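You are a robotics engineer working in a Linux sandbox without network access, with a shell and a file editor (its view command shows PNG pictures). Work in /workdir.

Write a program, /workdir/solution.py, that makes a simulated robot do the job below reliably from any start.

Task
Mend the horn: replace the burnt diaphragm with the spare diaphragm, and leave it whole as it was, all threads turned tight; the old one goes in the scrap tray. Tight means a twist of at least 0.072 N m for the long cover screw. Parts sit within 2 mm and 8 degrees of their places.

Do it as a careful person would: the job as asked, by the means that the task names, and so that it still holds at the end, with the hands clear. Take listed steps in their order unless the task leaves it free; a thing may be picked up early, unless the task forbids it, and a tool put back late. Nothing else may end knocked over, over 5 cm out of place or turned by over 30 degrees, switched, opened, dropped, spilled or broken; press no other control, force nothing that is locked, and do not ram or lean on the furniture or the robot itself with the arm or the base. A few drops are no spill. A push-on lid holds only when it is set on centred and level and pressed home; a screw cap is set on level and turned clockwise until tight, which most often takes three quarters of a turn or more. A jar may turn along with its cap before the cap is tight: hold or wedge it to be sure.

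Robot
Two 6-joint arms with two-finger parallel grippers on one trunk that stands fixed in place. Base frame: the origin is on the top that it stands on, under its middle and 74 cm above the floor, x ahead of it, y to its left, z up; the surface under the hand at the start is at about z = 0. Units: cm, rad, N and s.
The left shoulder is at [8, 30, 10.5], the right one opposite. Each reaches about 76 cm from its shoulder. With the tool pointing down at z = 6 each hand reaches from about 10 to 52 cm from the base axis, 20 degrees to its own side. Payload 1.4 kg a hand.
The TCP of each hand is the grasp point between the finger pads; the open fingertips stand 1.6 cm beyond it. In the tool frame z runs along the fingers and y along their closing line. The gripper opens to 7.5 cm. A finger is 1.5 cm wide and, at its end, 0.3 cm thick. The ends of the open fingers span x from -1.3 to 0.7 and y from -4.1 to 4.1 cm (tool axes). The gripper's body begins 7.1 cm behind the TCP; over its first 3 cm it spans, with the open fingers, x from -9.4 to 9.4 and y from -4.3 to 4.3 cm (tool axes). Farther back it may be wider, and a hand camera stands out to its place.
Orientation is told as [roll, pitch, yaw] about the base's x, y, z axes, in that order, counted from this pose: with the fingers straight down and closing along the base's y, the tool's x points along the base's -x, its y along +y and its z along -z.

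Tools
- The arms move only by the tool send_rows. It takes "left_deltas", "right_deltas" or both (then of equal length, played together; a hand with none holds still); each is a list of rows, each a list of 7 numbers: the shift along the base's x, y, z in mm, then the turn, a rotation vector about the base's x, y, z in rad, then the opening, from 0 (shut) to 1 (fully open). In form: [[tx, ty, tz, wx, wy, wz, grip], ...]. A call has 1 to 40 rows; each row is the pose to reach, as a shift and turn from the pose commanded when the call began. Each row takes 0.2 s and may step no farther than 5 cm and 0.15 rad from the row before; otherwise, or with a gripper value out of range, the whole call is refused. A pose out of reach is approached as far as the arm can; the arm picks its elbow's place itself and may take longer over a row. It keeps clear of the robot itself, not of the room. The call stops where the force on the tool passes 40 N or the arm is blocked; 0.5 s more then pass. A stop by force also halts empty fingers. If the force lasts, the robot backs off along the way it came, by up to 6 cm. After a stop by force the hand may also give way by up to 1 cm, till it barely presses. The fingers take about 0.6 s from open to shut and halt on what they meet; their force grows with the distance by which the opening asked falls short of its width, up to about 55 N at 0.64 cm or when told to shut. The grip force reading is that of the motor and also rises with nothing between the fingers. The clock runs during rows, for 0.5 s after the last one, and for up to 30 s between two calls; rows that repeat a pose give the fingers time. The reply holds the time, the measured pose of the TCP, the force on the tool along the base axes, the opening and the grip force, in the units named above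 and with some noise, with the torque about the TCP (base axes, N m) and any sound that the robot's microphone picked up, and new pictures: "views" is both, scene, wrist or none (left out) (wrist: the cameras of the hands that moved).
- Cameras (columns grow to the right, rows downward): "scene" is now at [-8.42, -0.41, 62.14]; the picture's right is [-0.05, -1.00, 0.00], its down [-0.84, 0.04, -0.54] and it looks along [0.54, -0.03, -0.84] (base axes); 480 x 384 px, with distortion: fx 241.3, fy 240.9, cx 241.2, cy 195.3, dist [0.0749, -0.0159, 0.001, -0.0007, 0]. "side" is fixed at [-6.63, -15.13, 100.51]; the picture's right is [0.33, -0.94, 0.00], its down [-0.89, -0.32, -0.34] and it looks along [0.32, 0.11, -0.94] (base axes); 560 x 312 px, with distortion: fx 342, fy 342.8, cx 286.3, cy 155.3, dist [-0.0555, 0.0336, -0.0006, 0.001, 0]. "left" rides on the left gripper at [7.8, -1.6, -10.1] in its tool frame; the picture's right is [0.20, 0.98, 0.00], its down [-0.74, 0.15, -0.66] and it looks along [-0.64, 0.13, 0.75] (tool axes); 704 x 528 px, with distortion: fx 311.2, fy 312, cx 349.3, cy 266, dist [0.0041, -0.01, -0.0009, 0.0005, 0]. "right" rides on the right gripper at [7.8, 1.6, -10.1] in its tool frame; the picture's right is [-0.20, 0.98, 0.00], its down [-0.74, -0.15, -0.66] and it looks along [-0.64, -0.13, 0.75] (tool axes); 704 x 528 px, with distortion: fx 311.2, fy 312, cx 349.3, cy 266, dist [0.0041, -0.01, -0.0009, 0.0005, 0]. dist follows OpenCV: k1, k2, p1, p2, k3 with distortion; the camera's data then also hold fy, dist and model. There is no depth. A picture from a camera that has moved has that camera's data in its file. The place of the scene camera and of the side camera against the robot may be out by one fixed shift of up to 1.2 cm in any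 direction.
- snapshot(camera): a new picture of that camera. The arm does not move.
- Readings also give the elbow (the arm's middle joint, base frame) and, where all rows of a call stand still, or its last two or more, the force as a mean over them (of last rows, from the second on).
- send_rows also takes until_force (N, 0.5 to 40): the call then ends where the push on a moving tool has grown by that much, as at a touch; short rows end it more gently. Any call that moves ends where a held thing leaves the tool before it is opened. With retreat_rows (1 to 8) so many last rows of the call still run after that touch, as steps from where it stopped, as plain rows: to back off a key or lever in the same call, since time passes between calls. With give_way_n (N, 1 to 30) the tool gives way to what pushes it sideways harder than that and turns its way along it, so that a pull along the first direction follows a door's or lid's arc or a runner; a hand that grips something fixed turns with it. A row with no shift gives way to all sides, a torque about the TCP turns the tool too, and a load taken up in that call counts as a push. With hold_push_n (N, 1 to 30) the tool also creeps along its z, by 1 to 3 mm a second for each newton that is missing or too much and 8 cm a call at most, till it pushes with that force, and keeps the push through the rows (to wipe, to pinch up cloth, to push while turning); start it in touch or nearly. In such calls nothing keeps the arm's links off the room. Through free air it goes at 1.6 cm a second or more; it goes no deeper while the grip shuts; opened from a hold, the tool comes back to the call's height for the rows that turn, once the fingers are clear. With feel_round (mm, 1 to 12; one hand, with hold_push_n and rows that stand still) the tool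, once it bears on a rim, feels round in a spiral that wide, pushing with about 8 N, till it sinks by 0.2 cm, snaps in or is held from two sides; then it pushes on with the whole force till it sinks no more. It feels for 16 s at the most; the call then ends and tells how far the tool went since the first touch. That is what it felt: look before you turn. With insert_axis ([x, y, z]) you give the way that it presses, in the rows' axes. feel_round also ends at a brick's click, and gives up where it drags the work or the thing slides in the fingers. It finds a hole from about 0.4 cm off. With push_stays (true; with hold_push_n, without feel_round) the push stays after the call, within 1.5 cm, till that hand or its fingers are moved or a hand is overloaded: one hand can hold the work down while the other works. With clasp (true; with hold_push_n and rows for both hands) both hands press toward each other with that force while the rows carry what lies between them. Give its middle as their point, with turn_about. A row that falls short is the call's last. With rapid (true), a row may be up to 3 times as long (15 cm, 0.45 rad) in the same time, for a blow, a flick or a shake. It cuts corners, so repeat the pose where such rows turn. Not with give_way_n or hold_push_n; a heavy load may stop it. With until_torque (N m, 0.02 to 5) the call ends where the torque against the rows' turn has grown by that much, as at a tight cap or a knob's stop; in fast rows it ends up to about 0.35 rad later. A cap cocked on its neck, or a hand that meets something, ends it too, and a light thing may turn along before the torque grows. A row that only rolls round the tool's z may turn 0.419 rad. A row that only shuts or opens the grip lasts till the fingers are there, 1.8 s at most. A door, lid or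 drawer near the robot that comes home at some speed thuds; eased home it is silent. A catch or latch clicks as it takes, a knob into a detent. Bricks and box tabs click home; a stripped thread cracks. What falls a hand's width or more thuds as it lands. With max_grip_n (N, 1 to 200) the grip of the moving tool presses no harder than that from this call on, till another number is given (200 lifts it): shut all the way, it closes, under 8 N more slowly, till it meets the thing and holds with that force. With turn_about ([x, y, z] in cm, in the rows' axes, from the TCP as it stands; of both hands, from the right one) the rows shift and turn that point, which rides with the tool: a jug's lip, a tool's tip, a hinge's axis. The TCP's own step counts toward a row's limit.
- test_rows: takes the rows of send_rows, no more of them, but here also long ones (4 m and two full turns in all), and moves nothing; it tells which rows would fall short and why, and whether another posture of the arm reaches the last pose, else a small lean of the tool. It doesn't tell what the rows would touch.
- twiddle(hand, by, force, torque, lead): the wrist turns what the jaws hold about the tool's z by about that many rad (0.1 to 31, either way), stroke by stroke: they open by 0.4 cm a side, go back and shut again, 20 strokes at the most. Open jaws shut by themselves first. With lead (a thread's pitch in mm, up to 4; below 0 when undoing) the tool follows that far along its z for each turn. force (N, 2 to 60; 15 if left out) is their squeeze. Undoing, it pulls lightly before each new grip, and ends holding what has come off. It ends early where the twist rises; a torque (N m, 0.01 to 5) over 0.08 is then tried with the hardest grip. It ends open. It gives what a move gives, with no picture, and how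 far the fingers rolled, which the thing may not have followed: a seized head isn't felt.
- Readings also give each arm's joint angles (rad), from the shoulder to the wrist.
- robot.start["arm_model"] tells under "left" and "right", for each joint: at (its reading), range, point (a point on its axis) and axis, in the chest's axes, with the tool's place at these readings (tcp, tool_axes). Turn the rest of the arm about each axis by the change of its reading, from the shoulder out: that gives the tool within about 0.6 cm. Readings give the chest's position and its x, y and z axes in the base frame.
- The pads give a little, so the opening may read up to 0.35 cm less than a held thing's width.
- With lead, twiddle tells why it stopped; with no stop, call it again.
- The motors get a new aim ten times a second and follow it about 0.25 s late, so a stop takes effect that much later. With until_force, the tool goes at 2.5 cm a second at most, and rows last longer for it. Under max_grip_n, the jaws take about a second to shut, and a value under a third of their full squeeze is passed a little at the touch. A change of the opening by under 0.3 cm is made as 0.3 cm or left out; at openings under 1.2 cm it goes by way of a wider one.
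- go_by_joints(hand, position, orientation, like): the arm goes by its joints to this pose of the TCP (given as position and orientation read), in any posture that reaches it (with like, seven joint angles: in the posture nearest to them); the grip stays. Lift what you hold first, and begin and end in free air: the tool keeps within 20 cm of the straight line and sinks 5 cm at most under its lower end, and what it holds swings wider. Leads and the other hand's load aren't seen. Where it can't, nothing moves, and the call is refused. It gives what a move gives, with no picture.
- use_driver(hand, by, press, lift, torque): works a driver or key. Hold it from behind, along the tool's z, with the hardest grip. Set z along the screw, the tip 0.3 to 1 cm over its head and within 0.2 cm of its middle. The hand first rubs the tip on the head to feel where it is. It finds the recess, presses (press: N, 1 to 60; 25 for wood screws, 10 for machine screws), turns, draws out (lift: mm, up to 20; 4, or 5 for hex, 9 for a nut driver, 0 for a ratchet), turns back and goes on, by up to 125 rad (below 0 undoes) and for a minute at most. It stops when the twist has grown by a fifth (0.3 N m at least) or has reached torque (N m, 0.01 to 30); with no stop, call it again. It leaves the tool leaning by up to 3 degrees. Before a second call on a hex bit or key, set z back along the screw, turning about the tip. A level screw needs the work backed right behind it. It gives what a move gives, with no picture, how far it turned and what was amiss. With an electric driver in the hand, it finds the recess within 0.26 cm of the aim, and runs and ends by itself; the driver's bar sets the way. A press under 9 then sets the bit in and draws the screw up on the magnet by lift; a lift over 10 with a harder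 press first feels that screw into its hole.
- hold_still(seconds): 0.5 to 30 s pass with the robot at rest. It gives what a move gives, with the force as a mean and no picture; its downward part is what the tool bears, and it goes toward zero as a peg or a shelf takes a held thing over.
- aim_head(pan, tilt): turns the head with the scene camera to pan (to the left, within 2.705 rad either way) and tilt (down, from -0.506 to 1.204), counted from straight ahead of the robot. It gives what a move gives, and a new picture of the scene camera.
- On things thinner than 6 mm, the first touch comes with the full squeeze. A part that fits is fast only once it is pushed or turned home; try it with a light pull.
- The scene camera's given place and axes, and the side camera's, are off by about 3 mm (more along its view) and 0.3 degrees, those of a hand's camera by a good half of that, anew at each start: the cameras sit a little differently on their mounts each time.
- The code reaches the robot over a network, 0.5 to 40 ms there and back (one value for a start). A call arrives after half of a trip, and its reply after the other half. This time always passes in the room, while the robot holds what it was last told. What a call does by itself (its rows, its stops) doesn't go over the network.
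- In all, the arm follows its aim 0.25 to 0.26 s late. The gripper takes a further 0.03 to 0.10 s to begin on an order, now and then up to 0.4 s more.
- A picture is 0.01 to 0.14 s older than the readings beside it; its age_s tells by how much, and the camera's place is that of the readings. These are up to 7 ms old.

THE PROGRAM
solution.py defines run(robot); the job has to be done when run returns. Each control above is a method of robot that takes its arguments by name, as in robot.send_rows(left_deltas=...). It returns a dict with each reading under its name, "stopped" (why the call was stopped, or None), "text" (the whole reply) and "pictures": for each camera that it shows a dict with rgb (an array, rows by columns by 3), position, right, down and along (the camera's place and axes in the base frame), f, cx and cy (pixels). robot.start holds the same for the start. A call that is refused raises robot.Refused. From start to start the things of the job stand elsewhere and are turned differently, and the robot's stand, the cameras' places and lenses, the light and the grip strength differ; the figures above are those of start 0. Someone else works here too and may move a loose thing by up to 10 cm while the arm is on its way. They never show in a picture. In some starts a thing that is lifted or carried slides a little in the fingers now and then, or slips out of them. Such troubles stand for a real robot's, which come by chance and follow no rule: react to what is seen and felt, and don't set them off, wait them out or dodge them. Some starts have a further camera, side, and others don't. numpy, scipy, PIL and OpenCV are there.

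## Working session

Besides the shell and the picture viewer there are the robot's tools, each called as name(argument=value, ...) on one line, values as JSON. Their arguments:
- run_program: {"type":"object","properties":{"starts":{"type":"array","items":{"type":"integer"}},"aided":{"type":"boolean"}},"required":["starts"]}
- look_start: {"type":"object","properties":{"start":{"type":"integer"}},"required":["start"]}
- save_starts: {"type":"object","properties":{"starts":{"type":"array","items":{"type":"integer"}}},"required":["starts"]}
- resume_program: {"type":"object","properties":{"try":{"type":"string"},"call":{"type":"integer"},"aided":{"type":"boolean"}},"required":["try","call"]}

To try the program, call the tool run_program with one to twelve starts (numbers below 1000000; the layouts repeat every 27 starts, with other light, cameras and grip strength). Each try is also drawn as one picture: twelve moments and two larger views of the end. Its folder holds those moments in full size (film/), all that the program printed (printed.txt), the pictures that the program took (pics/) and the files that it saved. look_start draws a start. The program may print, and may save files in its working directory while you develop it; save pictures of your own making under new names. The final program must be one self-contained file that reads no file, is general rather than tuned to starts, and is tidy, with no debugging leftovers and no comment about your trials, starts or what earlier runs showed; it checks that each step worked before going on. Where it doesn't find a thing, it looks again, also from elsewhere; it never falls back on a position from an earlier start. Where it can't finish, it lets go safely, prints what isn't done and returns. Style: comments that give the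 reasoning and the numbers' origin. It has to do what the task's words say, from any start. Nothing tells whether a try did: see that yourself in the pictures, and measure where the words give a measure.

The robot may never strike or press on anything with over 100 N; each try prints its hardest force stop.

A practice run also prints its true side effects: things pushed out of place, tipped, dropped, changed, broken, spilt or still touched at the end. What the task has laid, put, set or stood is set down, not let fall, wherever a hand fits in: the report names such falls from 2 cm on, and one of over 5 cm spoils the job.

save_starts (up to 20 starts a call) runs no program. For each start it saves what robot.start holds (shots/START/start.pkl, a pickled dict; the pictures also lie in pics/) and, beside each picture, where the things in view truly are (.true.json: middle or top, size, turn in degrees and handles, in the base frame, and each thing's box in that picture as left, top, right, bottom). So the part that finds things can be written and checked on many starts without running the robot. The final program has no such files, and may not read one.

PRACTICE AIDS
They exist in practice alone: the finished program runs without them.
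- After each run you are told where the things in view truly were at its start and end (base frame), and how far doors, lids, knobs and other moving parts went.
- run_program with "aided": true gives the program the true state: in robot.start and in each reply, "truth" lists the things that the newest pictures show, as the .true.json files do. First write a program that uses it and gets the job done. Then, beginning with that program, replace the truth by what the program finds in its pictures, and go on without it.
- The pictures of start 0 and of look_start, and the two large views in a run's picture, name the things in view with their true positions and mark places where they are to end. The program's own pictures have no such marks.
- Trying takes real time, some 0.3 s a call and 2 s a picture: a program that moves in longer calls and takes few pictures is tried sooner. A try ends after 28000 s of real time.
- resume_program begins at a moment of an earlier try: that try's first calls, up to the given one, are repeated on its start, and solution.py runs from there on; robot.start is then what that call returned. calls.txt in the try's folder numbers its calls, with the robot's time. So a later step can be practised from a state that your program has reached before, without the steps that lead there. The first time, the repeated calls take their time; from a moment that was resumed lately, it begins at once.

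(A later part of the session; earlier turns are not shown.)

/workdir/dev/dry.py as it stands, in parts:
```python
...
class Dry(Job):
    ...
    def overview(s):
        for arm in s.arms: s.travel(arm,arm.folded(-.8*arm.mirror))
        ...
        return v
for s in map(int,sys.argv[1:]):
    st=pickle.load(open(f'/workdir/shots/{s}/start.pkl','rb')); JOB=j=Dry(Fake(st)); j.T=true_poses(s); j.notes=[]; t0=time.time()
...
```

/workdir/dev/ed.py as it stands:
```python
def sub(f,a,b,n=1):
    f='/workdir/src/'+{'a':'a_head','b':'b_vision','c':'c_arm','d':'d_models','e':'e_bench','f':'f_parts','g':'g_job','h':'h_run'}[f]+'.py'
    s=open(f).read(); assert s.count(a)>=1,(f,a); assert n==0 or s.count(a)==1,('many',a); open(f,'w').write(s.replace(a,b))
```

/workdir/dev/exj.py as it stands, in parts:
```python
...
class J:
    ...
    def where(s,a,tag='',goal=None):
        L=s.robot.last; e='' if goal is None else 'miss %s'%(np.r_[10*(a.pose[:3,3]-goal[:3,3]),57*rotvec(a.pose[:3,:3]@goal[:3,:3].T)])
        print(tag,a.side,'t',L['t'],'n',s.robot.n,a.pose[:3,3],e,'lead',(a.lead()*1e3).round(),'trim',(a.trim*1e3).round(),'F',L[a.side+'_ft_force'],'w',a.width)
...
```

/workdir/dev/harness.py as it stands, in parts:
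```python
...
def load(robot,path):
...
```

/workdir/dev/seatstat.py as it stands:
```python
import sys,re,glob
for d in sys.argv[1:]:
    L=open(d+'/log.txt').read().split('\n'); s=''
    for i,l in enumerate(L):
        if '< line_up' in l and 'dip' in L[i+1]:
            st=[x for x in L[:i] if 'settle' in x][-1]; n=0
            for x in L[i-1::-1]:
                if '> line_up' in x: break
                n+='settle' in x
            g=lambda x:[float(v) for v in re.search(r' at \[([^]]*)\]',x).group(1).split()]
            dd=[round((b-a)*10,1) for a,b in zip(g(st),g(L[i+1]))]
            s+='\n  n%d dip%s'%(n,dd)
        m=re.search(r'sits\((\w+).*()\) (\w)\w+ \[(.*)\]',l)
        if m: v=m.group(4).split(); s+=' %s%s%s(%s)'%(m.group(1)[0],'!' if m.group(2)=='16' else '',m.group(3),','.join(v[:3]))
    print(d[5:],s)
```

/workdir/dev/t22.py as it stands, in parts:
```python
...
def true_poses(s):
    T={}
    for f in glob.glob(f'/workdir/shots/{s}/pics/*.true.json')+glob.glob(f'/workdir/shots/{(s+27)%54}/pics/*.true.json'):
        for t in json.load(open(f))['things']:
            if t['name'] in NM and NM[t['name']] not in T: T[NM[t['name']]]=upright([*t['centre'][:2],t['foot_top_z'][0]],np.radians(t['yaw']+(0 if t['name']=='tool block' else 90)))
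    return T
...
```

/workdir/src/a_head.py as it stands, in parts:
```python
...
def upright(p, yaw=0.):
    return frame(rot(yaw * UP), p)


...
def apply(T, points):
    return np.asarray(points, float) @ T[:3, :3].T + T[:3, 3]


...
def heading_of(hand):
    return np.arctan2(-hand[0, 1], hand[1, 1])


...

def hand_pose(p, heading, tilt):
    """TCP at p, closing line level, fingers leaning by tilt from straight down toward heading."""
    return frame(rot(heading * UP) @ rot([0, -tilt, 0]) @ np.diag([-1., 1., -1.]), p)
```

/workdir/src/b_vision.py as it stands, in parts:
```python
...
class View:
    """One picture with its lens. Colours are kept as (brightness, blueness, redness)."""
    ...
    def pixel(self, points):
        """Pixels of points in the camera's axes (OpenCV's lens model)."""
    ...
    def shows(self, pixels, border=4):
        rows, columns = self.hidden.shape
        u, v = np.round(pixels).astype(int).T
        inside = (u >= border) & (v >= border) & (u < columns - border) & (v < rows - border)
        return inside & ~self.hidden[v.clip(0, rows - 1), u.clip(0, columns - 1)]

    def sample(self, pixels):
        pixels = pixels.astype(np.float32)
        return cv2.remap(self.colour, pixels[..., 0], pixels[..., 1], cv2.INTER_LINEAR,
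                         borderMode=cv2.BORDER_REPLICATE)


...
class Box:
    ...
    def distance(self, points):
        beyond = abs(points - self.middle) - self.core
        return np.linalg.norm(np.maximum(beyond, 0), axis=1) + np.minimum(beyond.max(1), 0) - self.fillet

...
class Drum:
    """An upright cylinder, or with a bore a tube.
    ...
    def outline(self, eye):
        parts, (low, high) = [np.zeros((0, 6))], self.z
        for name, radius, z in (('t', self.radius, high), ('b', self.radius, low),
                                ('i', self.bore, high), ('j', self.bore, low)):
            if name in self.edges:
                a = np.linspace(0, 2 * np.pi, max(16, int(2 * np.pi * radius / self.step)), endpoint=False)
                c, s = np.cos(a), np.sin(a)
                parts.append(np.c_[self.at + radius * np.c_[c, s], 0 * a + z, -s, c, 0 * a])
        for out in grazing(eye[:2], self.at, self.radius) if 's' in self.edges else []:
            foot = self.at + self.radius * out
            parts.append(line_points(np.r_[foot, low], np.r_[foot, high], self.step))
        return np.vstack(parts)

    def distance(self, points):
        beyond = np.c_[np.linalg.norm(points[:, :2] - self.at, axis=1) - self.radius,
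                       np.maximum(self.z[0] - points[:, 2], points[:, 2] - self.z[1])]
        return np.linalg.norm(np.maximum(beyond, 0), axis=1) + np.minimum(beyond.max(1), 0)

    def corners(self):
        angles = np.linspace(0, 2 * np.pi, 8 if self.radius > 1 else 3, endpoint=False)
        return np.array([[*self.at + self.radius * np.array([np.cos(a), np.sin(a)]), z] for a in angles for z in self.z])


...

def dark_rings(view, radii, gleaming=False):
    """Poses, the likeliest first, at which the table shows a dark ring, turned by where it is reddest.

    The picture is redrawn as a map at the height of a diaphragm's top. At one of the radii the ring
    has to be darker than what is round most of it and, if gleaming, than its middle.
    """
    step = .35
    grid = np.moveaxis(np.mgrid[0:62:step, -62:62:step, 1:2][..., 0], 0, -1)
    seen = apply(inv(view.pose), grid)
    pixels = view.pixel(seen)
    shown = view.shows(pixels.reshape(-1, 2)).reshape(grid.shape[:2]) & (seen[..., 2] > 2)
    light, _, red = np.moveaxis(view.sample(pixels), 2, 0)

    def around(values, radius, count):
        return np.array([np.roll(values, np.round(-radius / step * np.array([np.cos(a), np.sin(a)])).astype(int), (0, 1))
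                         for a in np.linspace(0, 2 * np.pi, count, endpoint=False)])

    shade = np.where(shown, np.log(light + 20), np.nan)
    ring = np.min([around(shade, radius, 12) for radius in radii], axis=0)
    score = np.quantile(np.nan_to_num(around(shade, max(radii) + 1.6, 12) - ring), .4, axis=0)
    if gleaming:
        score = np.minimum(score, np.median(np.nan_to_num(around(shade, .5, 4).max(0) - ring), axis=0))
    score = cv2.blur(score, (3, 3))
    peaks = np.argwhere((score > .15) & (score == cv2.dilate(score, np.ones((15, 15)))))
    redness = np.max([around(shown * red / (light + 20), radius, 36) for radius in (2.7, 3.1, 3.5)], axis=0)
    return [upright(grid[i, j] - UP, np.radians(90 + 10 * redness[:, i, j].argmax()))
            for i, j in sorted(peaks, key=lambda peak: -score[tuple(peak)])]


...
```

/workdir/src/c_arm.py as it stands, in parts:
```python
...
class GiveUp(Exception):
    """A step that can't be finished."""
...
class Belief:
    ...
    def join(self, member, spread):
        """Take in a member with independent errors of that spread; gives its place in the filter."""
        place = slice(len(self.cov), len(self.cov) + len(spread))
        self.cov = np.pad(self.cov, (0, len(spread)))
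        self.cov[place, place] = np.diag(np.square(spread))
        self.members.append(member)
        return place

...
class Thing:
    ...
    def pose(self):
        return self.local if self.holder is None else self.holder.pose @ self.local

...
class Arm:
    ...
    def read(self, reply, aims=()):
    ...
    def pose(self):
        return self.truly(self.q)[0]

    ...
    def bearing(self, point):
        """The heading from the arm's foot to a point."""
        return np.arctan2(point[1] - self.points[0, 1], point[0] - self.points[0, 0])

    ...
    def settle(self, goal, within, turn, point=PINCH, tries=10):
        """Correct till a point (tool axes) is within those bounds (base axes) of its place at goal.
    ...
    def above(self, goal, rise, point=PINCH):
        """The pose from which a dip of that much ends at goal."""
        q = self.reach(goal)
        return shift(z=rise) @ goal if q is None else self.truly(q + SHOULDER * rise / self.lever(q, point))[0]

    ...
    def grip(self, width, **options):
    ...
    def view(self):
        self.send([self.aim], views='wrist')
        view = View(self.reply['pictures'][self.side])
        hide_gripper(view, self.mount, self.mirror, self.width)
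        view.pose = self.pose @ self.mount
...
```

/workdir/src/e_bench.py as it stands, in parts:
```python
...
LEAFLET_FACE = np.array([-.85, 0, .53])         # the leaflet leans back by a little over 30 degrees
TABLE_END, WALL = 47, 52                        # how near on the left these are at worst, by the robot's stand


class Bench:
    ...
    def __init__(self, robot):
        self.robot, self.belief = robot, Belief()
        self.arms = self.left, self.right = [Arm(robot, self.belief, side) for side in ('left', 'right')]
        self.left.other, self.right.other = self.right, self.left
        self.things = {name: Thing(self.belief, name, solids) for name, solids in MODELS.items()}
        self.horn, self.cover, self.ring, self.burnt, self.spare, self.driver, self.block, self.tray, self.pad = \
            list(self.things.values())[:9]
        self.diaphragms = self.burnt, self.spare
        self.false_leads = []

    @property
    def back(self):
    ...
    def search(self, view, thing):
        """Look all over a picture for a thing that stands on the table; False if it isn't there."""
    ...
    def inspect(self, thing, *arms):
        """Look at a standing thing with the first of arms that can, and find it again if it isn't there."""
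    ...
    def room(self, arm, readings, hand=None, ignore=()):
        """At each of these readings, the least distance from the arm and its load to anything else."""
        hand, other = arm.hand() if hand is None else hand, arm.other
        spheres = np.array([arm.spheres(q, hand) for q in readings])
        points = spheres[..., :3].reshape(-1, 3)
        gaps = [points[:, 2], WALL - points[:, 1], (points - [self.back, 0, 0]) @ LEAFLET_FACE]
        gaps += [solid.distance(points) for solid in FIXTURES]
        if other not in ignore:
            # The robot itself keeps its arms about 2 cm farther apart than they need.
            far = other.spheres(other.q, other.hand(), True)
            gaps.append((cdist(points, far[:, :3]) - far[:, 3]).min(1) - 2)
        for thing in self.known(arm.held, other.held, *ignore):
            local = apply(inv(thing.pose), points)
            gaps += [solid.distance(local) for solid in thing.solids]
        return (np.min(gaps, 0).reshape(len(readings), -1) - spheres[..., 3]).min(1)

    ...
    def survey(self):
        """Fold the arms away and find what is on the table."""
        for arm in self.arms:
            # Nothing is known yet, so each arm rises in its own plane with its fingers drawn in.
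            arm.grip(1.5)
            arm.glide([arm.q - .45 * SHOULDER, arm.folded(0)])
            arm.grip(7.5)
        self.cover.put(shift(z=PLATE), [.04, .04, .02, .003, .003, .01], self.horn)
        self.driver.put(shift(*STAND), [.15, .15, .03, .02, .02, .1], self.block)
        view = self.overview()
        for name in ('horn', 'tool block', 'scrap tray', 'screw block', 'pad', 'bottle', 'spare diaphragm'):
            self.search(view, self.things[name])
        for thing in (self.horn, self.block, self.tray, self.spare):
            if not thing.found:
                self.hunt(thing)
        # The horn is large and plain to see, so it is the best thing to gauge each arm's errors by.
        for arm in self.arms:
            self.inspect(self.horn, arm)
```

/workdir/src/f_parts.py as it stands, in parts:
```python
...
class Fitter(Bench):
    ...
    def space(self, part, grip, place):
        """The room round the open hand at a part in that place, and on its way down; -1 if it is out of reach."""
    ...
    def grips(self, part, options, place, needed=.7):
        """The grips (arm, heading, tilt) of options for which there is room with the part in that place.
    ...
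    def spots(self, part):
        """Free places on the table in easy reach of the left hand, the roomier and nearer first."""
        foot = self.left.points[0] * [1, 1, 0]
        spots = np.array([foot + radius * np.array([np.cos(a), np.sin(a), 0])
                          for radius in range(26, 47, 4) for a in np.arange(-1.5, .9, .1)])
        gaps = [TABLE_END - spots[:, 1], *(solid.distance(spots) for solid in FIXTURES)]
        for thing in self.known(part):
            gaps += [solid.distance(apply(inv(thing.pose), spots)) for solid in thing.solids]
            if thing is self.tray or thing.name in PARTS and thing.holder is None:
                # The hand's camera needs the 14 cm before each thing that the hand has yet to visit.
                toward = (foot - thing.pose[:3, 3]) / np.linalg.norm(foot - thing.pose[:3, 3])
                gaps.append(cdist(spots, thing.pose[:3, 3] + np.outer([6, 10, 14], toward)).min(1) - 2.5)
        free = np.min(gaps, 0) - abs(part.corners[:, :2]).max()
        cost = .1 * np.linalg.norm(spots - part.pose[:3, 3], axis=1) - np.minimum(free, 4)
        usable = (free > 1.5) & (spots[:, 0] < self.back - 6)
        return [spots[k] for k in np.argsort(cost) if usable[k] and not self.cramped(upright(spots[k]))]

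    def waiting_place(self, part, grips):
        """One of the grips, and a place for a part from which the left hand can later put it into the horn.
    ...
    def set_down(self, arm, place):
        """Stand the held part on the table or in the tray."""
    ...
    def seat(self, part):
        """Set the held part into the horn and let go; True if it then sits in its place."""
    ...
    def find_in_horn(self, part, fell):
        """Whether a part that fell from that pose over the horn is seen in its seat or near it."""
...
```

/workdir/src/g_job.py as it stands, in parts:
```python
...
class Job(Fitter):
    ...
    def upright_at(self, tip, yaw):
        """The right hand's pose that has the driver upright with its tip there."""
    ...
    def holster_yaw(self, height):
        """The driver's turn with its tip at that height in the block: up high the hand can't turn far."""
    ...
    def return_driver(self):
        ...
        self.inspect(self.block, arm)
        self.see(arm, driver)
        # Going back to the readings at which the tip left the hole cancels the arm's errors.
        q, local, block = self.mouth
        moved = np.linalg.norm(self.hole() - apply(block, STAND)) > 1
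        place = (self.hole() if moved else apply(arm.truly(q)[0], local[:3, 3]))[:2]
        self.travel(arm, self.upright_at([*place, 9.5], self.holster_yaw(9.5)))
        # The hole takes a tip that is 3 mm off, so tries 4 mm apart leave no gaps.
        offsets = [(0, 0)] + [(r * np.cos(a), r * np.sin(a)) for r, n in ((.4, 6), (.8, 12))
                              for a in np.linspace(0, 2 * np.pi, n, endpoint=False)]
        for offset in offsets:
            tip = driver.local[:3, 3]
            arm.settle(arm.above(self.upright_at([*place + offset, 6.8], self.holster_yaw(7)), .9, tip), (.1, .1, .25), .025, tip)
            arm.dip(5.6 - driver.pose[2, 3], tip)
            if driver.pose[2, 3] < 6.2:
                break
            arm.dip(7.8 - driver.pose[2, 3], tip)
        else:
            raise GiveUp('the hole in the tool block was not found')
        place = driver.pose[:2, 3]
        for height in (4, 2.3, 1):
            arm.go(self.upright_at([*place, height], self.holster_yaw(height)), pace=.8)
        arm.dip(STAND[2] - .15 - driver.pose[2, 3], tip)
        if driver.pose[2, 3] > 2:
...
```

```bash
cd /workdir/dev; cat > /tmp/e2.py <<'E'
from ed import sub
sub('e','''TABLE_END, WALL = 47, 52                        # how near on the left these are at worst, by the robot's stand
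''','''WALL = 4.5                                      # from the table's left end to the wall beside it
''')
sub('e','''        gaps = [points[:, 2], WALL - points[:, 1], (points''','''        gaps = [points[:, 2], self.left_end + WALL - points[:, 1], (points''')
sub('e','''        self.false_leads = []

    @property''','''        self.false_leads, self.left_end = [], np.inf

    @property''')
sub('e','''        view = self.overview()
        for name in''','''        view = self.overview()
        self.left_end = table_end(view)
        for name in''')
sub('f','TABLE_END - spots','self.left_end - spots')
sub('b','''def dark_rings(view, radii, gleaming=False):''','''def table_map(view, xs, ys, height):
    """The picture redrawn as a map at that height: its points, and their shade (nan if unseen) and redness."""
    grid = np.stack(np.meshgrid(xs, ys, height, indexing='ij'), -1)[:, :, 0]
    seen = apply(inv(view.pose), grid)
    pixels = view.pixel(seen)
    shown = view.shows(pixels.reshape(-1, 2)).reshape(grid.shape[:2]) & (seen[..., 2] > 2)
    light, _, red = np.moveaxis(view.sample(pixels), 2, 0)
    return grid, np.where(shown, np.log(light + 20), np.nan), shown * red / (light + 20)


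def table_end(view):
    """The y of the table's left end: the line beyond the arm's foot along which the picture darkens most."""
    ys = np.arange(41, 75, .5)
    shade = table_map(view, np.arange(20, 66), ys, 0)[1]
    steps = (shade[:, :-3] - shade[:, 3:]).clip(-.3, .3)
    return ys[np.argmax(np.nansum(steps, 0) / (np.isfinite(steps).sum(0) + 5))]


def dark_rings(view, radii, gleaming=False):''')
sub('b','''    The picture is redrawn as a map at the height of a diaphragm's top. At one of the radii the ring
    has to be darker than what is round most of it and, if gleaming, than its middle.
    """
    step = .35
    grid = np.moveaxis(np.mgrid[0:62:step, -62:62:step, 1:2][..., 0], 0, -1)
    seen = apply(inv(view.pose), grid)
    pixels = view.pixel(seen)
    shown = view.shows(pixels.reshape(-1, 2)).reshape(grid.shape[:2]) & (seen[..., 2] > 2)
    light, _, red = np.moveaxis(view.sample(pixels), 2, 0)

    def around(values, radius, count):
        return np.array([np.roll(values, np.round(-radius / step * np.array([np.cos(a), np.sin(a)])).astype(int), (0, 1))
                         for a in np.linspace(0, 2 * np.pi, count, endpoint=False)])

    shade = np.where(shown, np.log(light + 20), np.nan)
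''','''    It is sought at the height of a diaphragm's top. At one of the radii it has to be darker than
    what is round most of it and, if gleaming, than its middle.
    """
    step = .35
    grid, shade, red = table_map(view, np.arange(0, 62, step), np.arange(-62, 62, step), 1)

    def around(values, radius, count):
        return np.array([np.roll(values, cells, (0, 1)) for cells in circle(-radius / step, count).round().astype(int)])

''')
sub('b','around(shown * red / (light + 20), radius, 36)','around(red, radius, 36)')
sub('a','''def hand_pose(''','''def circle(radius, count):
    """That many points (x, y) spread evenly round a circle, the first on the x axis."""
    angles = np.linspace(0, 2 * np.pi, count, endpoint=False)
    return radius * np.c_[np.cos(angles), np.sin(angles)]


def hand_pose(''')
sub('b','''                a = np.linspace(0, 2 * np.pi, max(16, int(2 * np.pi * radius / self.step)), endpoint=False)
                c, s = np.cos(a), np.sin(a)
                parts.append(np.c_[self.at + radius * np.c_[c, s], 0 * a + z, -s, c, 0 * a])''','''                c, s = circle(1, max(16, int(2 * np.pi * radius / self.step))).T
                parts.append(np.c_[self.at + radius * np.c_[c, s], 0 * c + z, -s, c, 0 * c])''')
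sub('b','''        angles = np.linspace(0, 2 * np.pi, 8 if self.radius > 1 else 3, endpoint=False)
        return np.array([[*self.at + self.radius * np.array([np.cos(a), np.sin(a)]), z] for a in angles for z in self.z])''','''        return np.array([[*self.at + out, z] for out in circle(self.radius, 8 if self.radius > 1 else 3) for z in self.z])''')
sub('g','''        offsets = [(0, 0)] + [(r * np.cos(a), r * np.sin(a)) for r, n in ((.4, 6), (.8, 12))
                              for a in np.linspace(0, 2 * np.pi, n, endpoint=False)]
        for offset in offsets:
            tip = driver.local[:3, 3]
            arm.settle(arm.above(self.upright_at([*place + offset, 6.8], self.holster_yaw(7)), .9, tip), (.1, .1, .25), .025, tip)
''','''        tip = driver.local[:3, 3]
        for offset in [(0, 0), *circle(.4, 6), *circle(.8, 12)]:
            entry = self.upright_at([*place + offset, 6.8], self.holster_yaw(7))
            arm.settle(arm.above(entry, .9, tip), (.1, .1, .25), .025, tip)
''')
E
PYTHONPATH=. python /tmp/e2.py; sed -i 's/^for s in map(int,sys.argv\[1:\]):/lib.table_end=lambda v: JOB.T["horn"][1,3]+61.5\n&/' dry.py; head -20 dry2.py; cat > t70.py <<'E'
from lib import *
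from t22 import true_poses
print([round(table_end(View(pickle.load(open(f'/workdir/shots/{s}/start.pkl','rb'))['pictures']['scene']))-true_poses(s)['horn'][1,3]-62,1) for s in range(40)])
E
python t70.py; bash dryall.sh | cut -c1-200; cat lugs.py; python seatstat.py /workdir/runs/057* | tail -40
```

```text
# Monte-Carlo of the planning: the spare (or another thing) is moved at some moment
import sys; args=sys.argv[1:]; sys.argv=sys.argv[:1]
import dry; from dry import *
import traceback
def free_move(j,t,rng):
    for _ in range(200):
        a=rng.uniform(0,6.28); P=shift(*(rng.uniform(4,10)*np.array([np.cos(a),np.sin(a),0])))@t.pose; P[2,3]=0
        pts=apply(P,t.corners*[.85,.85,0]+[0,0,.3]); pts=np.vstack([pts,(pts+P[:3,3])/2])
        g=[f.distance(pts).min() for f in FIXTURES]+[s.distance(apply(inv(o.pose),pts)).min() for o in j.known(t) if o.holder is None for s in o.solids]
        if min(g)>.7 and (pts[:,0].max()<j.horn.pose[0,3]+16 or t is j.block) and P[0,3]>8: return P
for seed in range(int(args[0]),int(args[1])):
    s=seed%27; rng=np.random.default_rng(seed)
    st=pickle.load(open(f'/workdir/shots/{s}/start.pkl','rb')); dry.JOB=j=Dry(Fake(st)); j.T=true_poses(s); j.notes=[]; t0=time.time()
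    if 'bottle' not in j.T: j.T['bottle']=j.T['horn']@shift(-14.5,-28)
    what=args[2]; moved=None; fail=''
    for k,(name,step) in enumerate(j.steps()):
        t=j.things[what] 
        if moved is None and k>0 and (k==int(args[3]) if len(args)>3 else k==7 or k==1 and (j.cramped(t.pose) or not j.horn_grips(t,t.pose,1))):
            moved=free_move(j,t,rng)
            if moved is None: break
[np.float64(0.5), np.float64(0.5), np.float64(0.0), np.float64(-0.5), np.float64(-1.0), np.float64(0.5), np.float64(-0.5), np.float64(0.0), np.float64(0.0), np.float64(0.0), np.float64(19.5), np.float64(0.0), np.float64(1.5), np.float64(0.0), np.float64(-0.5), np.float64(0.0), np.float64(0.0), np.float64(10.0), np.float64(-0.5), np.float64(0.5), np.float64(0.0), np.float64(0.0), np.float64(0.0), np.float64(0.0), np.float64(10.0), np.float64(-0.5), np.float64(-0.5), np.float64(-1.0), np.float64(0.0), np.float64(6.0), np.float64(-6.0), np.float64(9.0), np.float64(-1.0), np.float64(2.5), np.float64(-0.5), np.float64(1.5), np.float64(0.0), np.float64(7.5), np.float64(0.0), np.float64(0.0)]
0 5s rows 1792 >(40,33) >(25,-7) >(39,18) l:spare h-1.3 t0.6 sp2.4 l:ring h0.0 t0.6 sp2.1 l:cover h0.0 t0.6 sp4.3
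1 5s rows 1926 r:spare h0.2 t0.3 sp2.7 >(18,-2) >(35,39) >(17,-10) >(34,23) l:spare h0.0 t0.6 sp2.4 l:ring h-0.0 t0.6 sp2.1 l:cover h-0.0 t0.6 sp4.3
2 6s rows 1928 r:spare h-0.6 t0.6 sp2.1 >(23,-13) >(40,33) >(12,-7) >(39,18) l:spare h0.0 t0.6 sp2.4 l:ring h-0.0 t0.6 sp2.1 l:cover h-0.0 t0.6 sp4.3
3 5s rows 1897 r:spare h-1.0 t0.1 sp1.8 >(17,-10) >(35,-0) >(36,27) >(34,13) l:spare h0.0 t0.6 sp2.4 l:ring h0.0 t0.6 sp2.1 l:cover h0.0 t0.6 sp2.7
4 6s rows 2083 [0 views r spare diaphragm] l:spare h-0.8 t0.6 sp1.0 >(31,38) >(32,27) >(17,-10) >(29,13) l:spare h-0.4 t0.6 sp2.1 l:ring h0.2 t0.6 sp2.1 l:cover h0.0 t0.6 sp4.3
5 5s rows 1936 r:spare h0.1 t0.3 sp2.7 >(23,-13) >(40,33) >(12,-7) >(39,18) l:spare h0.0 t0.6 sp2.4 l:ring h-0.0 t0.6 sp2.1 l:cover h-0.0 t0.6 sp4.3
6 5s rows 1993 l:spare h-1.5 t0.3 sp2.2 >(21,-9) >(40,33) >(12,-7) >(39,18) l:spare h0.0 t0.6 sp2.4 l:ring h-0.0 t0.6 sp2.1 l:cover h-0.0 t0.6 sp4.3
7 4s rows 1833 >(40,33) >(29,42) >(39,18) l:spare h-1.0 t0.6 sp2.2 l:ring h-0.0 t0.6 sp2.1 l:cover h0.0 t0.6 sp4.3
8 6s rows 2102 l:spare h-1.5 t0.3 sp1.4 >(17,-10) >(31,35) >(37,43) >(34,18) l:spare h0.0 t0.6 sp2.4 l:ring h-0.2 t0.6 sp1.9 l:cover h-0.0 t0.6 sp4.3
9 5s rows 1946 r:spare h1.2 t0.6 sp2.1 >(38,3) [1 views r tool block] >(12,-7) >(32,33) >(29,18) l:spare h0.2 t0.6 sp2.2 l:ring h-0.0 t0.6 sp2.1 l:cover h-0.0 t0.6 sp2.3
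10 7s rows 1889 r:spare h-1.3 t0.3 sp2.5 >(17,-10) >(35,-0) >(36,27) >(34,13) l:spare h0.0 t0.6 sp2.4 l:ring h0.0 t0.6 sp2.1 l:cover h0.0 t0.6 sp2.7
11 9s rows 1965 r:spare h0.1 t0.3 sp2.7 >(17,2) >(34,49) >(22,10) >(34,33) l:spare h0.0 t0.6 sp2.4 l:ring h-0.2 t0.6 sp2.1 l:cover h-0.0 t0.6 sp3.2
12 7s rows 1989 l:spare h-1.3 t0.1 sp2.8 >(14,1) >(34,49) >(22,10) >(34,33) l:spare h0.0 t0.6 sp2.4 l:ring h-0.2 t0.6 sp2.1 l:cover h-0.0 t0.6 sp3.2
13 7s rows 1870 >(18,7) >(12,-7) >(34,33) l:spare h-0.3 t0.6 sp1.3 l:ring h-0.0 t0.6 sp2.1 l:cover h-0.2 t0.6 sp2.1
14 7s rows 1931 r:spare h-0.0 t0.3 sp2.7 >(17,-10) >(35,39) >(21,-0) >(34,23) l:spare h0.0 t0.6 sp2.4 l:ring h-0.0 t0.6 sp2.1 l:cover h-0.0 t0.6 sp4.3
15 11s rows 1973 r:spare h0.5 t0.3 sp2.4 >(18,-2) >(35,39) >(17,-10) >(34,23) l:spare h0.5 t0.6 sp2.4 l:ring h0.0 t0.6 sp2.1 l:cover h0.0 t0.6 sp4.3
16 6s rows 1953 r:spare h-0.6 t0.1 sp2.2 >(23,-13) >(40,33) >(12,-7) >(39,18) l:spare h0.0 t0.6 sp2.4 l:ring h-0.0 t0.6 sp2.1 l:cover h-0.0 t0.6 sp4.3
17 6s rows 1927 r:spare h-0.4 t0.3 sp2.2 >(17,-10) >(35,-0) >(36,27) >(34,13) l:spare h0.0 t0.6 sp2.4 l:ring h-0.0 t0.6 sp2.1 l:cover h-0.0 t0.6 sp2.7
18 5s rows 2081 l:spare h0.1 t0.3 sp2.5 >(15,-3) >(35,39) >(26,47) >(34,23) l:spare h-0.0 t0.6 sp2.4 l:ring h0.0 t0.6 sp2.1 l:cover h0.0 t0.6 sp4.3
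19 5s rows 2071 l:spare h1.4 t0.3 sp2.7 >(17,-10) >(40,33) >(29,42) >(39,18) l:spare h0.0 t0.6 sp2.4 l:ring h0.0 t0.6 sp2.1 l:cover h-0.0 t0.6 sp4.3
20 5s rows 2003 r:spare h0.1 t0.3 sp2.7 >(12,-7) >(31,35) >(26,47) >(29,18) l:spare h0.0 t0.6 sp2.4 l:ring h0.0 t0.6 sp2.1 l:cover h0.0 t0.6 sp4.3
21 4s rows 1821 >(40,33) >(29,42) >(39,18) l:spare h-0.5 t0.6 sp2.4 l:ring h0.0 t0.6 sp2.1 l:cover h0.0 t0.6 sp4.3
22 5s rows 1914 r:spare h0.1 t0.3 sp2.6 >(23,-13) >(40,33) >(12,-7) >(39,18) l:spare h0.0 t0.6 sp2.4 l:ring h-0.0 t0.6 sp2.1 l:cover h-0.0 t0.6 sp4.3
23 10s rows 2052 l:spare h1.5 t0.3 sp1.8 >(14,1) >(35,39) >(26,47) >(34,23) l:spare h-0.0 t0.6 sp2.4 l:ring h0.0 t0.6 sp2.1 l:cover h0.0 t0.6 sp4.3
24 7s rows 1985 l:spare h0.4 t0.6 sp2.4 >(17,-10) >(35,-0) >(36,27) >(34,13) l:spare h0.0 t0.6 sp2.4 l:ring h-0.0 t0.6 sp2.1 l:cover h-0.0 t0.6 sp2.7
25 7s rows 2066 l:spare h1.4 t0.3 sp2.7 >(23,-13) >(40,33) >(12,-7) >(39,18) l:spare h0.0 t0.6 sp2.4 l:ring h-0.0 t0.6 sp2.1 l:cover h-0.0 t0.6 sp4.3
26 7s rows 1951 r:spare h-0.3 t0.3 sp2.2 >(17,-10) >(35,39) >(21,-0) >(34,23) l:spare h0.0 t0.6 sp2.4 l:ring h0.0 t0.6 sp2.1 l:cover h0.0 t0.6 sp4.3
# lugs.py RUN... : heights and offsets of the three lugs at each send during the cover's line-up
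from harness import *
import re
for run in sys.argv[1:]:
    D=f'/workdir/runs/{run}'; L=open(D+'/log.txt').read(); L=L[L.index('> line_up(cover)'):]; L=L[:L.index('< line_up')]
    ns=[int(x) for x in re.findall(r' (\d+) l cover',L)]; job,_=pickle.load(open(D+'/s10.pkl','rb')); a=job.left
    S={d['n']:d for d in map(json.loads,open(D+'/sends.jsonl')) if d['side']=='left'}
    print(run,'M' if '.M' in L else '')
    for n in range(ns[2],ns[-1]+2):
        if n in ns:
            c,h=[pickle.load(open(D+'/fits/%03d_%s.pkl'%(n,x),'rb'))['fit'] for x in('cover','horn')]; a.errors=np.array(S[n]['err']); P0=a.truly(np.array(S[n]['q']))[0]; loc=a.mount@c; H=P0@a.mount@h
        T=inv(H)@a.truly(np.array(S[n]['q']))[0]@loc
        print('  ',n,'*' if n in ns else ' ',' '.join('z%.1f d%.1f'%(10*(apply(T,[*b,0])[2]-PLATE),10*np.linalg.norm(apply(T,[*b,-.5])[:2]-b)) for b in BOLTS))
dir/runs/057_start17 
  n1 dip[0.3, -0.5, -4.3] sT(0.1,0.1,0.3)
  n1 dip[0.4, -0.6, -5.1] rT(-0.,-0.3,0.6) cT(0.1,-0.1,0.3)
dir/runs/057_start19 
  n1 dip[0.7, -0.4, -7.3] sT(0.3,0.,0.1)
  n1 dip[0.6, -0.6, -3.6] rT(1.,-0.2,0.6) cT(0.4,-0.2,-0.1)
dir/runs/057_start20 
  n1 dip[0.7, -1.2, -5.7] sT(0.1,0.1,0.4)
  n1 dip[0.0, -0.1, -3.9] rT(-0.7,0.7,0.3) cT(0.6,-0.2,0.)
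dir/runs/057_start21 
  n1 dip[-0.5, -0.6, -5.7] sT(0.3,-0.4,0.2)
  n1 dip[-0.9, -1.0, -5.4] rT(-1.,-1.,0.5) cT(0.6,-0.4,-0.1)
dir/runs/057_start22 
  n1 dip[0.9, -1.4, -6.8] sT(0.,-0.7,0.1)
  n1 dip[-0.4, -0.1, -5.9] rT(-0.5,0.6,0.7) cT(0.6,0.1,0.)
dir/runs/057_start24  sT(-0.1,-0.3,0.3) rT(0.7,-0.3,0.7) cT(-0.3,0.2,0.5)
dir/runs/057_start25 
  n1 dip[0.8, -1.0, -5.6] sT(0.6,-0.3,-0.)
  n1 dip[-0.4, 0.5, -5.1] rF(-1.2,1.7,-6.1)
  n3 dip[-2.1, -0.7, -7.0] rF(-1.8,-0.5,-3.2)
  n2 dip[-0.5, -1.0, -2.6] rF(-2.6,0.,-7.)
  n1 dip[0.3, -0.9, -9.1] rF(-1.6,0.1,-6.5)
  n1 dip[-1.5, -1.1, -5.3] rF(-0.2,0.1,-8.)
dir/runs/057_start26 
  n1 dip[0.7, -0.6, -5.4] sT(0.5,-0.1,0.)
  n1 dip[-0.2, 0.1, -4.7] rT(-0.3,0.1,0.2) cT(0.2,0.1,-0.)
```

```bash
cd /workdir/dev; python lugs.py 057_start21 057_start17 057_start19 057_start20 057_start22 057_start24 057_start26 054_start0 054_start12 054_start14 054_start16 054_start36 2>&1 | tr '\n' '|' | sed 's/|05/\n05/g; s/   */ /g' | cut -c1-700
```

```text
057_start21 M| 308 * z9.3 d1.0 z9.9 d1.0 z9.5 d0.9| 309 z5.1 d0.3 z5.7 d0.4 z5.2 d0.3| 310 z5.8 d0.4 z6.2 d0.2 z5.7 d0.4| 311 z6.1 d0.4 z6.4 d0.5 z5.9 d0.3| 312 z6.0 d0.6 z6.4 d0.4 z6.1 d0.5| 313 z8.1 d0.6 z8.3 d0.3 z8.1 d0.4| 314 * z6.6 d1.7 z8.9 d1.2 z7.7 d1.7| 315 z6.3 d0.9 z7.7 d0.9 z6.8 d0.7| 316 z5.4 d0.5 z6.8 d0.4 z6.1 d0.7| 317 z5.4 d0.5 z6.8 d0.4 z6.1 d0.7| 318 z8.1 d1.0 z8.6 d0.6 z8.7 d0.7| 319 * z8.2 d0.9 z8.7 d0.5 z8.8 d0.6| 320 z8.3 d2.0 z8.6 d1.7 z8.8 d1.5
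057_start17 | 348 * z8.7 d1.3 z9.4 d1.3 z8.9 d1.4| 349 z5.7 d0.8 z6.2 d0.8 z5.7 d0.8| 350 z5.9 d0.4 z6.5 d0.5 z6.1 d0.5| 351 z8.6 d2.3 z8.4 d2.3 z8.7 d2.2| 352 z7.8 d0.3 z8.0 d0.3 z7.9 d0.3| 353 * z7.5 d0.4 z7.7 d0.5 z7.6 d0.5| 354 z7.4 d0.8 z7.4 d0.8 z7.4 d0.7
057_start19 | 397 * z9.4 d0.8 z10.1 d0.7 z9.5 d0.8| 398 z6.0 d1.0 z6.7 d1.0 z6.0 d0.9| 399 z7.1 d0.8 z7.4 d0.8 z7.1 d0.8| 400 * z6.9 d0.4 z7.2 d0.4 z6.9 d0.4| 401 z6.7 d1.0 z6.9 d1.1 z6.6 d1.2
057_start20 | 357 * z10.0 d2.8 z10.6 d2.8 z9.9 d2.8| 358 z5.6 d1.8 z6.0 d1.8 z5.5 d1.8| 359 z7.2 d0.9 z7.1 d0.8 z7.4 d0.8| 360 z8.3 d0.5 z8.1 d0.3 z8.5 d0.3| 361 * z8.2 d0.6 z7.9 d0.4 z8.4 d0.2| 362 z7.8 d0.4 z7.5 d0.4 z8.0 d0.4
057_start22 | 341 * z10.3 d2.0 z11.0 d2.0 z10.3 d2.0| 342 z6.4 d1.5 z7.1 d1.5 z6.4 d1.5| 343 z7.2 d0.9 z7.7 d0.9 z7.0 d1.0| 344 z7.6 d0.4 z7.9 d0.4 z7.3 d0.4| 345 * z7.3 d0.6 z7.7 d0.5 z7.1 d0.7| 346 z6.5 d0.9 z7.0 d0.8 z6.5 d0.9
057_start24 M| 488 * z9.9 d1.8 z11.0 d1.8 z10.0 d1.8| 489 z5.4 d1.7 z6.4 d1.5 z5.3 d1.5| 490 z5.7 d1.6 z7.0 d1.6 z6.3 d1.8| 491 z5.9 d1.7 z7.1 d1.8 z6.3 d1.9| 492 z6.2 d1.6 z7.2 d1.6 z6.6 d1.7| 493 z6.1 d1.7 z7.1 d1.7 z6.5 d1.8| 494 z6.2 d1.6 z7.2 d1.6 z6.6 d1.7| 495 z6.3 d1.3 z7.2 d1.4 z6.7 d1.4| 496 z6.7 d1.3 z7.5 d1.3 z7.1 d1.2| 497 z6.5 d1.2 z7.4 d1.3 z7.0 d1.4| 498 z6.4 d1.3 z7.3 d1.4 z6.9 d1.5| 499 * z7.7 d1.1 z4.1 d1.2 z7.1 d0.7| 500 z7.2 d1.4 z3.6 d1.3 z6.7 d0.9
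057_start26 | 422 * z10.6 d1.3 z10.9 d1.3 z10.3 d1.3| 423 z8.3 d1.3 z8.6 d1.1 z8.1 d1.1| 424 z8.2 d0.7 z8.5 d0.6 z8.2 d0.5| 425 z8.2 d0.6 z8.5 d0.5 z8.2 d0.4| 426 z7.0 d1.2 z7.1 d1.1 z7.2 d1.2| 427 z6.6 d0.8 z6.6 d0.8 z6.6 d0.9| 428 z6.9 d0.5 z6.8 d0.6 z6.9 d0.6| 429 * z7.0 d0.5 z6.8 d0.4 z7.0 d0.4| 430 z7.1 d0.9 z6.8 d1.0 z7.1 d1.0
054_start0 | 314 * z9.6 d2.5 z10.8 d2.5 z9.7 d2.4| 315 z5.2 d2.8 z6.4 d2.7 z5.3 d2.7| 316 z7.8 d0.1 z8.2 d0.2 z7.7 d0.1| 317 * z7.4 d0.4 z8.0 d0.7 z7.4 d0.7| 318 z6.6 d0.4 z7.1 d0.8 z6.6 d0.8
054_start12 | 425 * z11.9 d1.6 z12.0 d1.5 z11.9 d1.5| 426 z7.1 d1.1 z7.3 d1.1 z7.1 d1.1| 427 z6.3 d1.2 z6.7 d1.2 z6.4 d1.3| 428 z8.7 d1.6 z8.4 d1.3 z8.3 d1.6| 429 z8.3 d0.7 z8.0 d0.7 z8.4 d0.7| 430 z7.9 d1.1 z7.6 d0.9 z7.6 d1.1| 431 * z7.6 d0.3 z7.3 d0.1 z7.2 d0.2| 432 z7.3 d0.4 z7.1 d0.4 z6.9 d0.3
054_start14 | 388 * z11.4 d1.8 z11.9 d1.7 z11.4 d1.6| 389 z7.8 d1.1 z8.2 d1.1 z8.0 d1.1| 390 z7.9 d0.9 z8.1 d0.9 z7.8 d0.8| 391 z8.4 d1.0 z8.3 d1.0 z8.5 d1.0| 392 z7.5 d1.5 z7.7 d1.3 z7.3 d1.3| 393 z9.1 d2.1 z8.6 d2.1 z8.9 d2.1| 394 z7.1 d1.2 z7.4 d1.2 z7.1 d1.2| 395 z8.5 d1.9 z8.1 d1.8 z8.4 d1.7| 396 z6.6 d2.0 z7.1 d1.9 z6.6 d1.7| 397 z8.0 d0.6 z8.1 d0.5 z7.8 d0.5| 398 * z8.0 d0.4 z8.1 d0.4 z7.8 d0.4| 399 z7.5 d0.4 z7.7 d0.4 z7.5 d0.4
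054_start16 | 362 * z9.7 d0.8 z10.0 d1.0 z9.6 d0.8| 363 z7.6 d0.7 z8.0 d0.8 z7.4 d0.6| 364 * z7.5 d0.7 z8.1 d0.7 z7.5 d0.6| 365 z7.1 d0.7 z7.5 d0.8 z7.1 d0.7
054_start36 | 353 * z12.2 d0.7 z12.2 d0.7 z12.0 d0.7| 354 z8.5 d1.1 z8.6 d1.0 z8.3 d1.0| 355 z7.4 d0.9 z7.6 d0.6 z7.6 d1.0| 356 z7.5 d0.9 z7.4 d1.0 z7.5 d1.2| 357 z6.3 d1.5 z6.5 d1.4 z6.6 d1.8| 358 z7.3 d0.3 z7.2 d0.5 z7.6 d0.3| 359 * z6.9 d0.6 z6.9 d0.7 z7.3 d0.5| 360 z7.3 d0.7 z7.2 d0.9 z7.7 d0.8|
```

```bash
cd /workdir; python - <<'E'
import glob,re
out=[]
for f in sorted(glob.glob('runs/05[47]*/log.txt')+glob.glob('runs/04[6-9]*/log.txt')+glob.glob('runs/05[0-3]*/log.txt')):
    L=open(f).read().split('\n'); r=[]
    for i,l in enumerate(L):
        if '> set_down' in l:
            d=next(x for x in L[i:] if '.dip(' in x); m=re.search(r'dip\((\S+)\) (\S+)',d); r.append('%s/%s'%m.groups())
    if r: print(f.split('/')[1],' '.join(r))
E
```

```text
046_start11 -1.26/0.16
046_start13 -1.65/0.16 -1.75/0.26 -1.09/-0.02
046_start15 -1.32/0.18 -1.38/0.03 -1.50/0.19 -1.45/0.03
046_start18 -1.29/0.15 -1.24/0.05 -1.11/0.15 -0.95/-0.00
046_start23 -1.60/0.21 -1.22/-0.09 -1.27/0.09 -1.12/0.14
046_start32 -1.48/0.09 -1.47/-0.04 -1.37/0.39 -1.39/0.11
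053_start11 -1.34/0.17 -1.48/-0.06 -1.42/0.10 -0.97/-0.07
053_start15 -1.30/0.14 -1.45/0.04 -1.52/0.09 -1.45/0.00
053_start32 -1.37/0.05 -1.42/-0.03 -1.39/0.10 -1.09/0.16
054_start0 -1.13/0.01 -1.45/0.22 -1.06/0.24
054_start12 -1.18/0.25 -1.38/0.06 -1.47/0.12 -1.36/0.14
054_start14 -1.61/0.00 -1.19/0.01 -1.54/0.19 -1.31/-0.10
054_start16 -1.20/0.14 -1.17/0.11 -1.32/0.31 -1.15/0.22
054_start36 -1.33/0.18 -1.32/-0.07 -1.40/0.07 -1.47/-0.04
054_start8 -1.45/0.05 -1.27/0.00 -1.33/-0.02 -1.25/0.06
057_start17 -1.29/0.07 -1.28/-0.13 -1.53/0.02 -1.12/0.06
057_start19 -1.44/-0.01 -1.42/0.10 -1.36/0.30 -1.42/0.26
057_start20 -1.23/0.13 -1.28/0.02 -1.37/0.08 -1.32/0.06
057_start21 -1.42/0.07 -1.08/0.12 -1.12/0.13
057_start22 -1.27/0.07 -1.52/0.05 -1.29/0.26 -1.30/0.03
057_start24 -1.33/0.09 -1.37/0.00 3/-0.11 3/-0.25 -4.62/4.57 -1.40/0.83
057_start25 -1.20/0.13 -1.28/0.05 -1.25/0.30 -1.42/-0.03
057_start26 -1.25/0.21 -1.16/0.02 -1.42/0.14 -1.46/0.05 -1.28/0.10
```

```bash
cd /workdir/dev; cat > /tmp/e2.py <<'E'
from ed import sub
sub('f','''DIAPHRAGM = Part(PLATE, 1.5, 5.4, 7.5, 15, .7, .1)
PARTS = {'cover': Part(PLATE, 3.45, 3.9, 5.4, 20, .8, .9), 'ring': Part(9., 1.25, 5.4, 7.5, 15, .5, .3),''',
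'''DIAPHRAGM = Part(PLATE, 1.37, 5.4, 7.5, 15, .7, .1)
PARTS = {'cover': Part(PLATE, 3.45, 3.9, 5.4, 20, 1.05, .9), 'ring': Part(9., 1.1, 5.4, 7.5, 15, .5, .3),''')
sub('f','''        self.failed = []    # (arm, pose of its hand) of each grip that went wrong
''','''        self.failed = []    # (arm, pose of its hand) of each grip that went wrong
        self.blocked = []   # the spots where a part could not be lowered to the table
''')
sub('f','''*(solid.distance(spots) for solid in FIXTURES)]''','''*(solid.distance(spots) for solid in FIXTURES + self.blocked)]''')
sub('f','''        """Stand the held part on the table or in the tray."""''','''        """Stand the held part on the table or in the tray; False, and still held, if it doesn't come down."""''')
sub('f','''        arm.dip(place[2, 3] - part.pose[2, 3] - .25)
''','''        if arm.dip(place[2, 3] - part.pose[2, 3] - .25) > 1:
            self.blocked.append(Drum('table', 2, (0, 1), place[:2, 3]))
            arm.dip(3.5)
            return False
''')
sub('f','''        self.see(arm, part)
        arm.grip(7.5)

''','''        self.see(arm, part)
        arm.grip(7.5)
        return True

''')
sub('f','''        self.set_down(grip.arm, place)
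        return True
''','''        while not self.set_down(grip.arm, place):
            place = self.waiting_place(part, [grip])[1]
        return True
''')
sub('f','''        self.inspect(self.tray, self.left)
        floor = apply(self.tray.pose, .4 * UP)
        places = [upright(floor, self.left.bearing(floor) - heading_of(grips[0].pose) + turn)
                  for turn in (0, .3, -.3, .6, -.6)]
        self.set_down(self.left, max(places, key=lambda place: min(self.space(part, grips[0], place), 1.3)))
        return abs(gap(self.tray.pose, part.pose)[:2]).max() < 3
''','''        for _ in range(3):
            self.inspect(self.tray, self.left)
            floor = apply(self.tray.pose, .4 * UP)
            places = [upright(floor, self.left.bearing(floor) - heading_of(grips[0].pose) + turn)
                      for turn in (0, .3, -.3, .6, -.6)]
            if self.set_down(self.left, max(places, key=lambda place: min(self.space(part, grips[0], place), 1.3))):
                return self.in_tray(part)
        raise GiveUp(f'the {part.name} does not come down into the tray')
''')
sub('f','''    def scrap(self, part):
        """Lay a part in the middle of the scrap tray."""
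        self.inspect(self.tray, self.left)
''','''    def in_tray(self, part):
        """Whether a part lies flat on the tray's floor, which leaves it 3.4 cm each way."""
        return abs(gap(self.tray.pose, part.pose)[:2]).max() < 3.5 and part.pose[2, 2] > .98

    def scrap(self, part):
        """Lay a part in the middle of the scrap tray."""
        self.inspect(self.tray, self.left)
''')
sub('f','''        for rise in (2.8, low + .5 * (part is self.cover), None):''','''        # On the way down the hand overshoots by 3 mm, and by as much again with its first correction.
        for rise in (2.8, low + (.65 if part is self.cover else .3), None):''')
sub('f','''        except GiveUp:
            if not self.find_in_horn(part, fell):
                raise
''','''        except GiveUp:
            lead = part.pose
            if not self.find_in_horn(part, fell):
                part.put(lead, ASLANT + [2, 2, 0, 0, 0, .3])
                raise
''')
sub('f','''            if self.see(self.left, part):
                return True
        return False
''','''            # The ring's outline also fits the diaphragm, but then comes out far lower than its seat.
            if self.see(self.left, part) and part.local[2, 3] > PARTS[part.name].seat - .25:
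                return True
        return False
''')
E
PYTHONPATH=. python /tmp/e2.py; sed -n 120,200p harness.py; cat exp_drop.py; grep "=== STEP" ../runs/057_start21/log.txt | cut -c1-90
```

```text
    steps=job.steps()
    for k,(name,step) in enumerate(steps):
        if k<first: continue
        save(job,'s%d.pkl'%k); print('=== STEP',k,name,'call',job.robot.n,'t',job.robot.last['t'],'real %.0f'%(time.time()-t0),flush=True)
        if k>last: return job
        try: step()
        except Exception as e:
            print('FAILED',name,repr(e)); print(''.join(traceback.format_tb(e.__traceback__)[-6:]) if not isinstance(e,GiveUp) else [f.name for f in traceback.extract_tb(e.__traceback__) if f.name!='g']); return job
    print('=== DONE call',job.robot.n,'t',job.robot.last['t'],'real %.0f'%(time.time()-t0))
    return job
def load_fit(path):
    d=pickle.load(open(path,'rb')); run=os.path.dirname(os.path.dirname(path)); p=d['pic']
    k=p['k'] if 'k' in p else sorted({int(os.path.basename(x)[:3]) for x in glob.glob(run+'/fits/*.pkl')}).index(p['n'])
    f=sorted((x for x in glob.glob(run+'/pics/*.png') if not os.path.basename(x).startswith('000')),key=lambda x:int(os.path.basename(x).split('_')[0]))[k]
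    v=View({**p['meta'],'rgb':cv2.imread(f)[:,:,::-1]}); v.hidden=np.unpackbits(d['hidden']).reshape(v.hidden.shape)>0; v.pose=d['cam']; d['others']=[(MODELS[n],T) for n,T in d['poses'].items() if n!=d['name']]
    return v,d
from harness import *
def run(robot,state,step,plan):
    """plan: list of (part name, fraction of the first carry at which the fingers open, or a place)"""
    plan=list(plan); _travel=Job.travel
    def travel(job,arm,goal):
        if plan and arm.held and arm.held.name==plan[0][0]:
            name,where=plan.pop(0); part=arm.held
            if isinstance(where,float): arm.glide([arm.q+where*(job.way(arm,goal if goal.shape==(6,) else arm.reach(goal))[0]-arm.q)])
            else:
                p=apply(job.things[where[0]].pose,where[1]); _travel(job,arm,upright(p,arm.bearing(p)-heading_of(inv(part.local)))@inv(part.local))
            print('[drop]',name,part.pose[:3,3]); arm.grip(7.5); 
            try: arm.grip(0)
            finally: print('[fell]',{k:v for k,v in (true_of(job.robot.snapshot(camera='scene'),name) or {}).items() if k in('centre','yaw','tilt')})
        _travel(job,arm,goal)
    Job.travel=travel
    main(robot,state,*step)
=== STEP 0 find the things call 0 t 0.0 real 0
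=== STEP 1 lay the spare diaphragm ready call 15 t 49.2 real 41
=== STEP 2 take the driver call 17 t 53.8 real 49
=== STEP 3 undo the cover screws call 33 t 82.7 real 85
=== STEP 4 take off the cover call 134 t 220.5 real 368
=== STEP 5 take out the ring call 164 t 271.1 real 505
=== STEP 6 lay the burnt diaphragm in the scrap tray call 190 t 317.8 real 576
=== STEP 7 put in the spare diaphragm call 221 t 372.2 real 669
=== STEP 8 put in the ring call 251 t 429.3 real 764
=== STEP 9 put on the cover call 285 t 489.3 real 857
=== STEP 10 set the driver to drive in call 325 t 558.1 real 1021
=== STEP 11 tighten the cover screws call 348 t 605.1 real 1084
```

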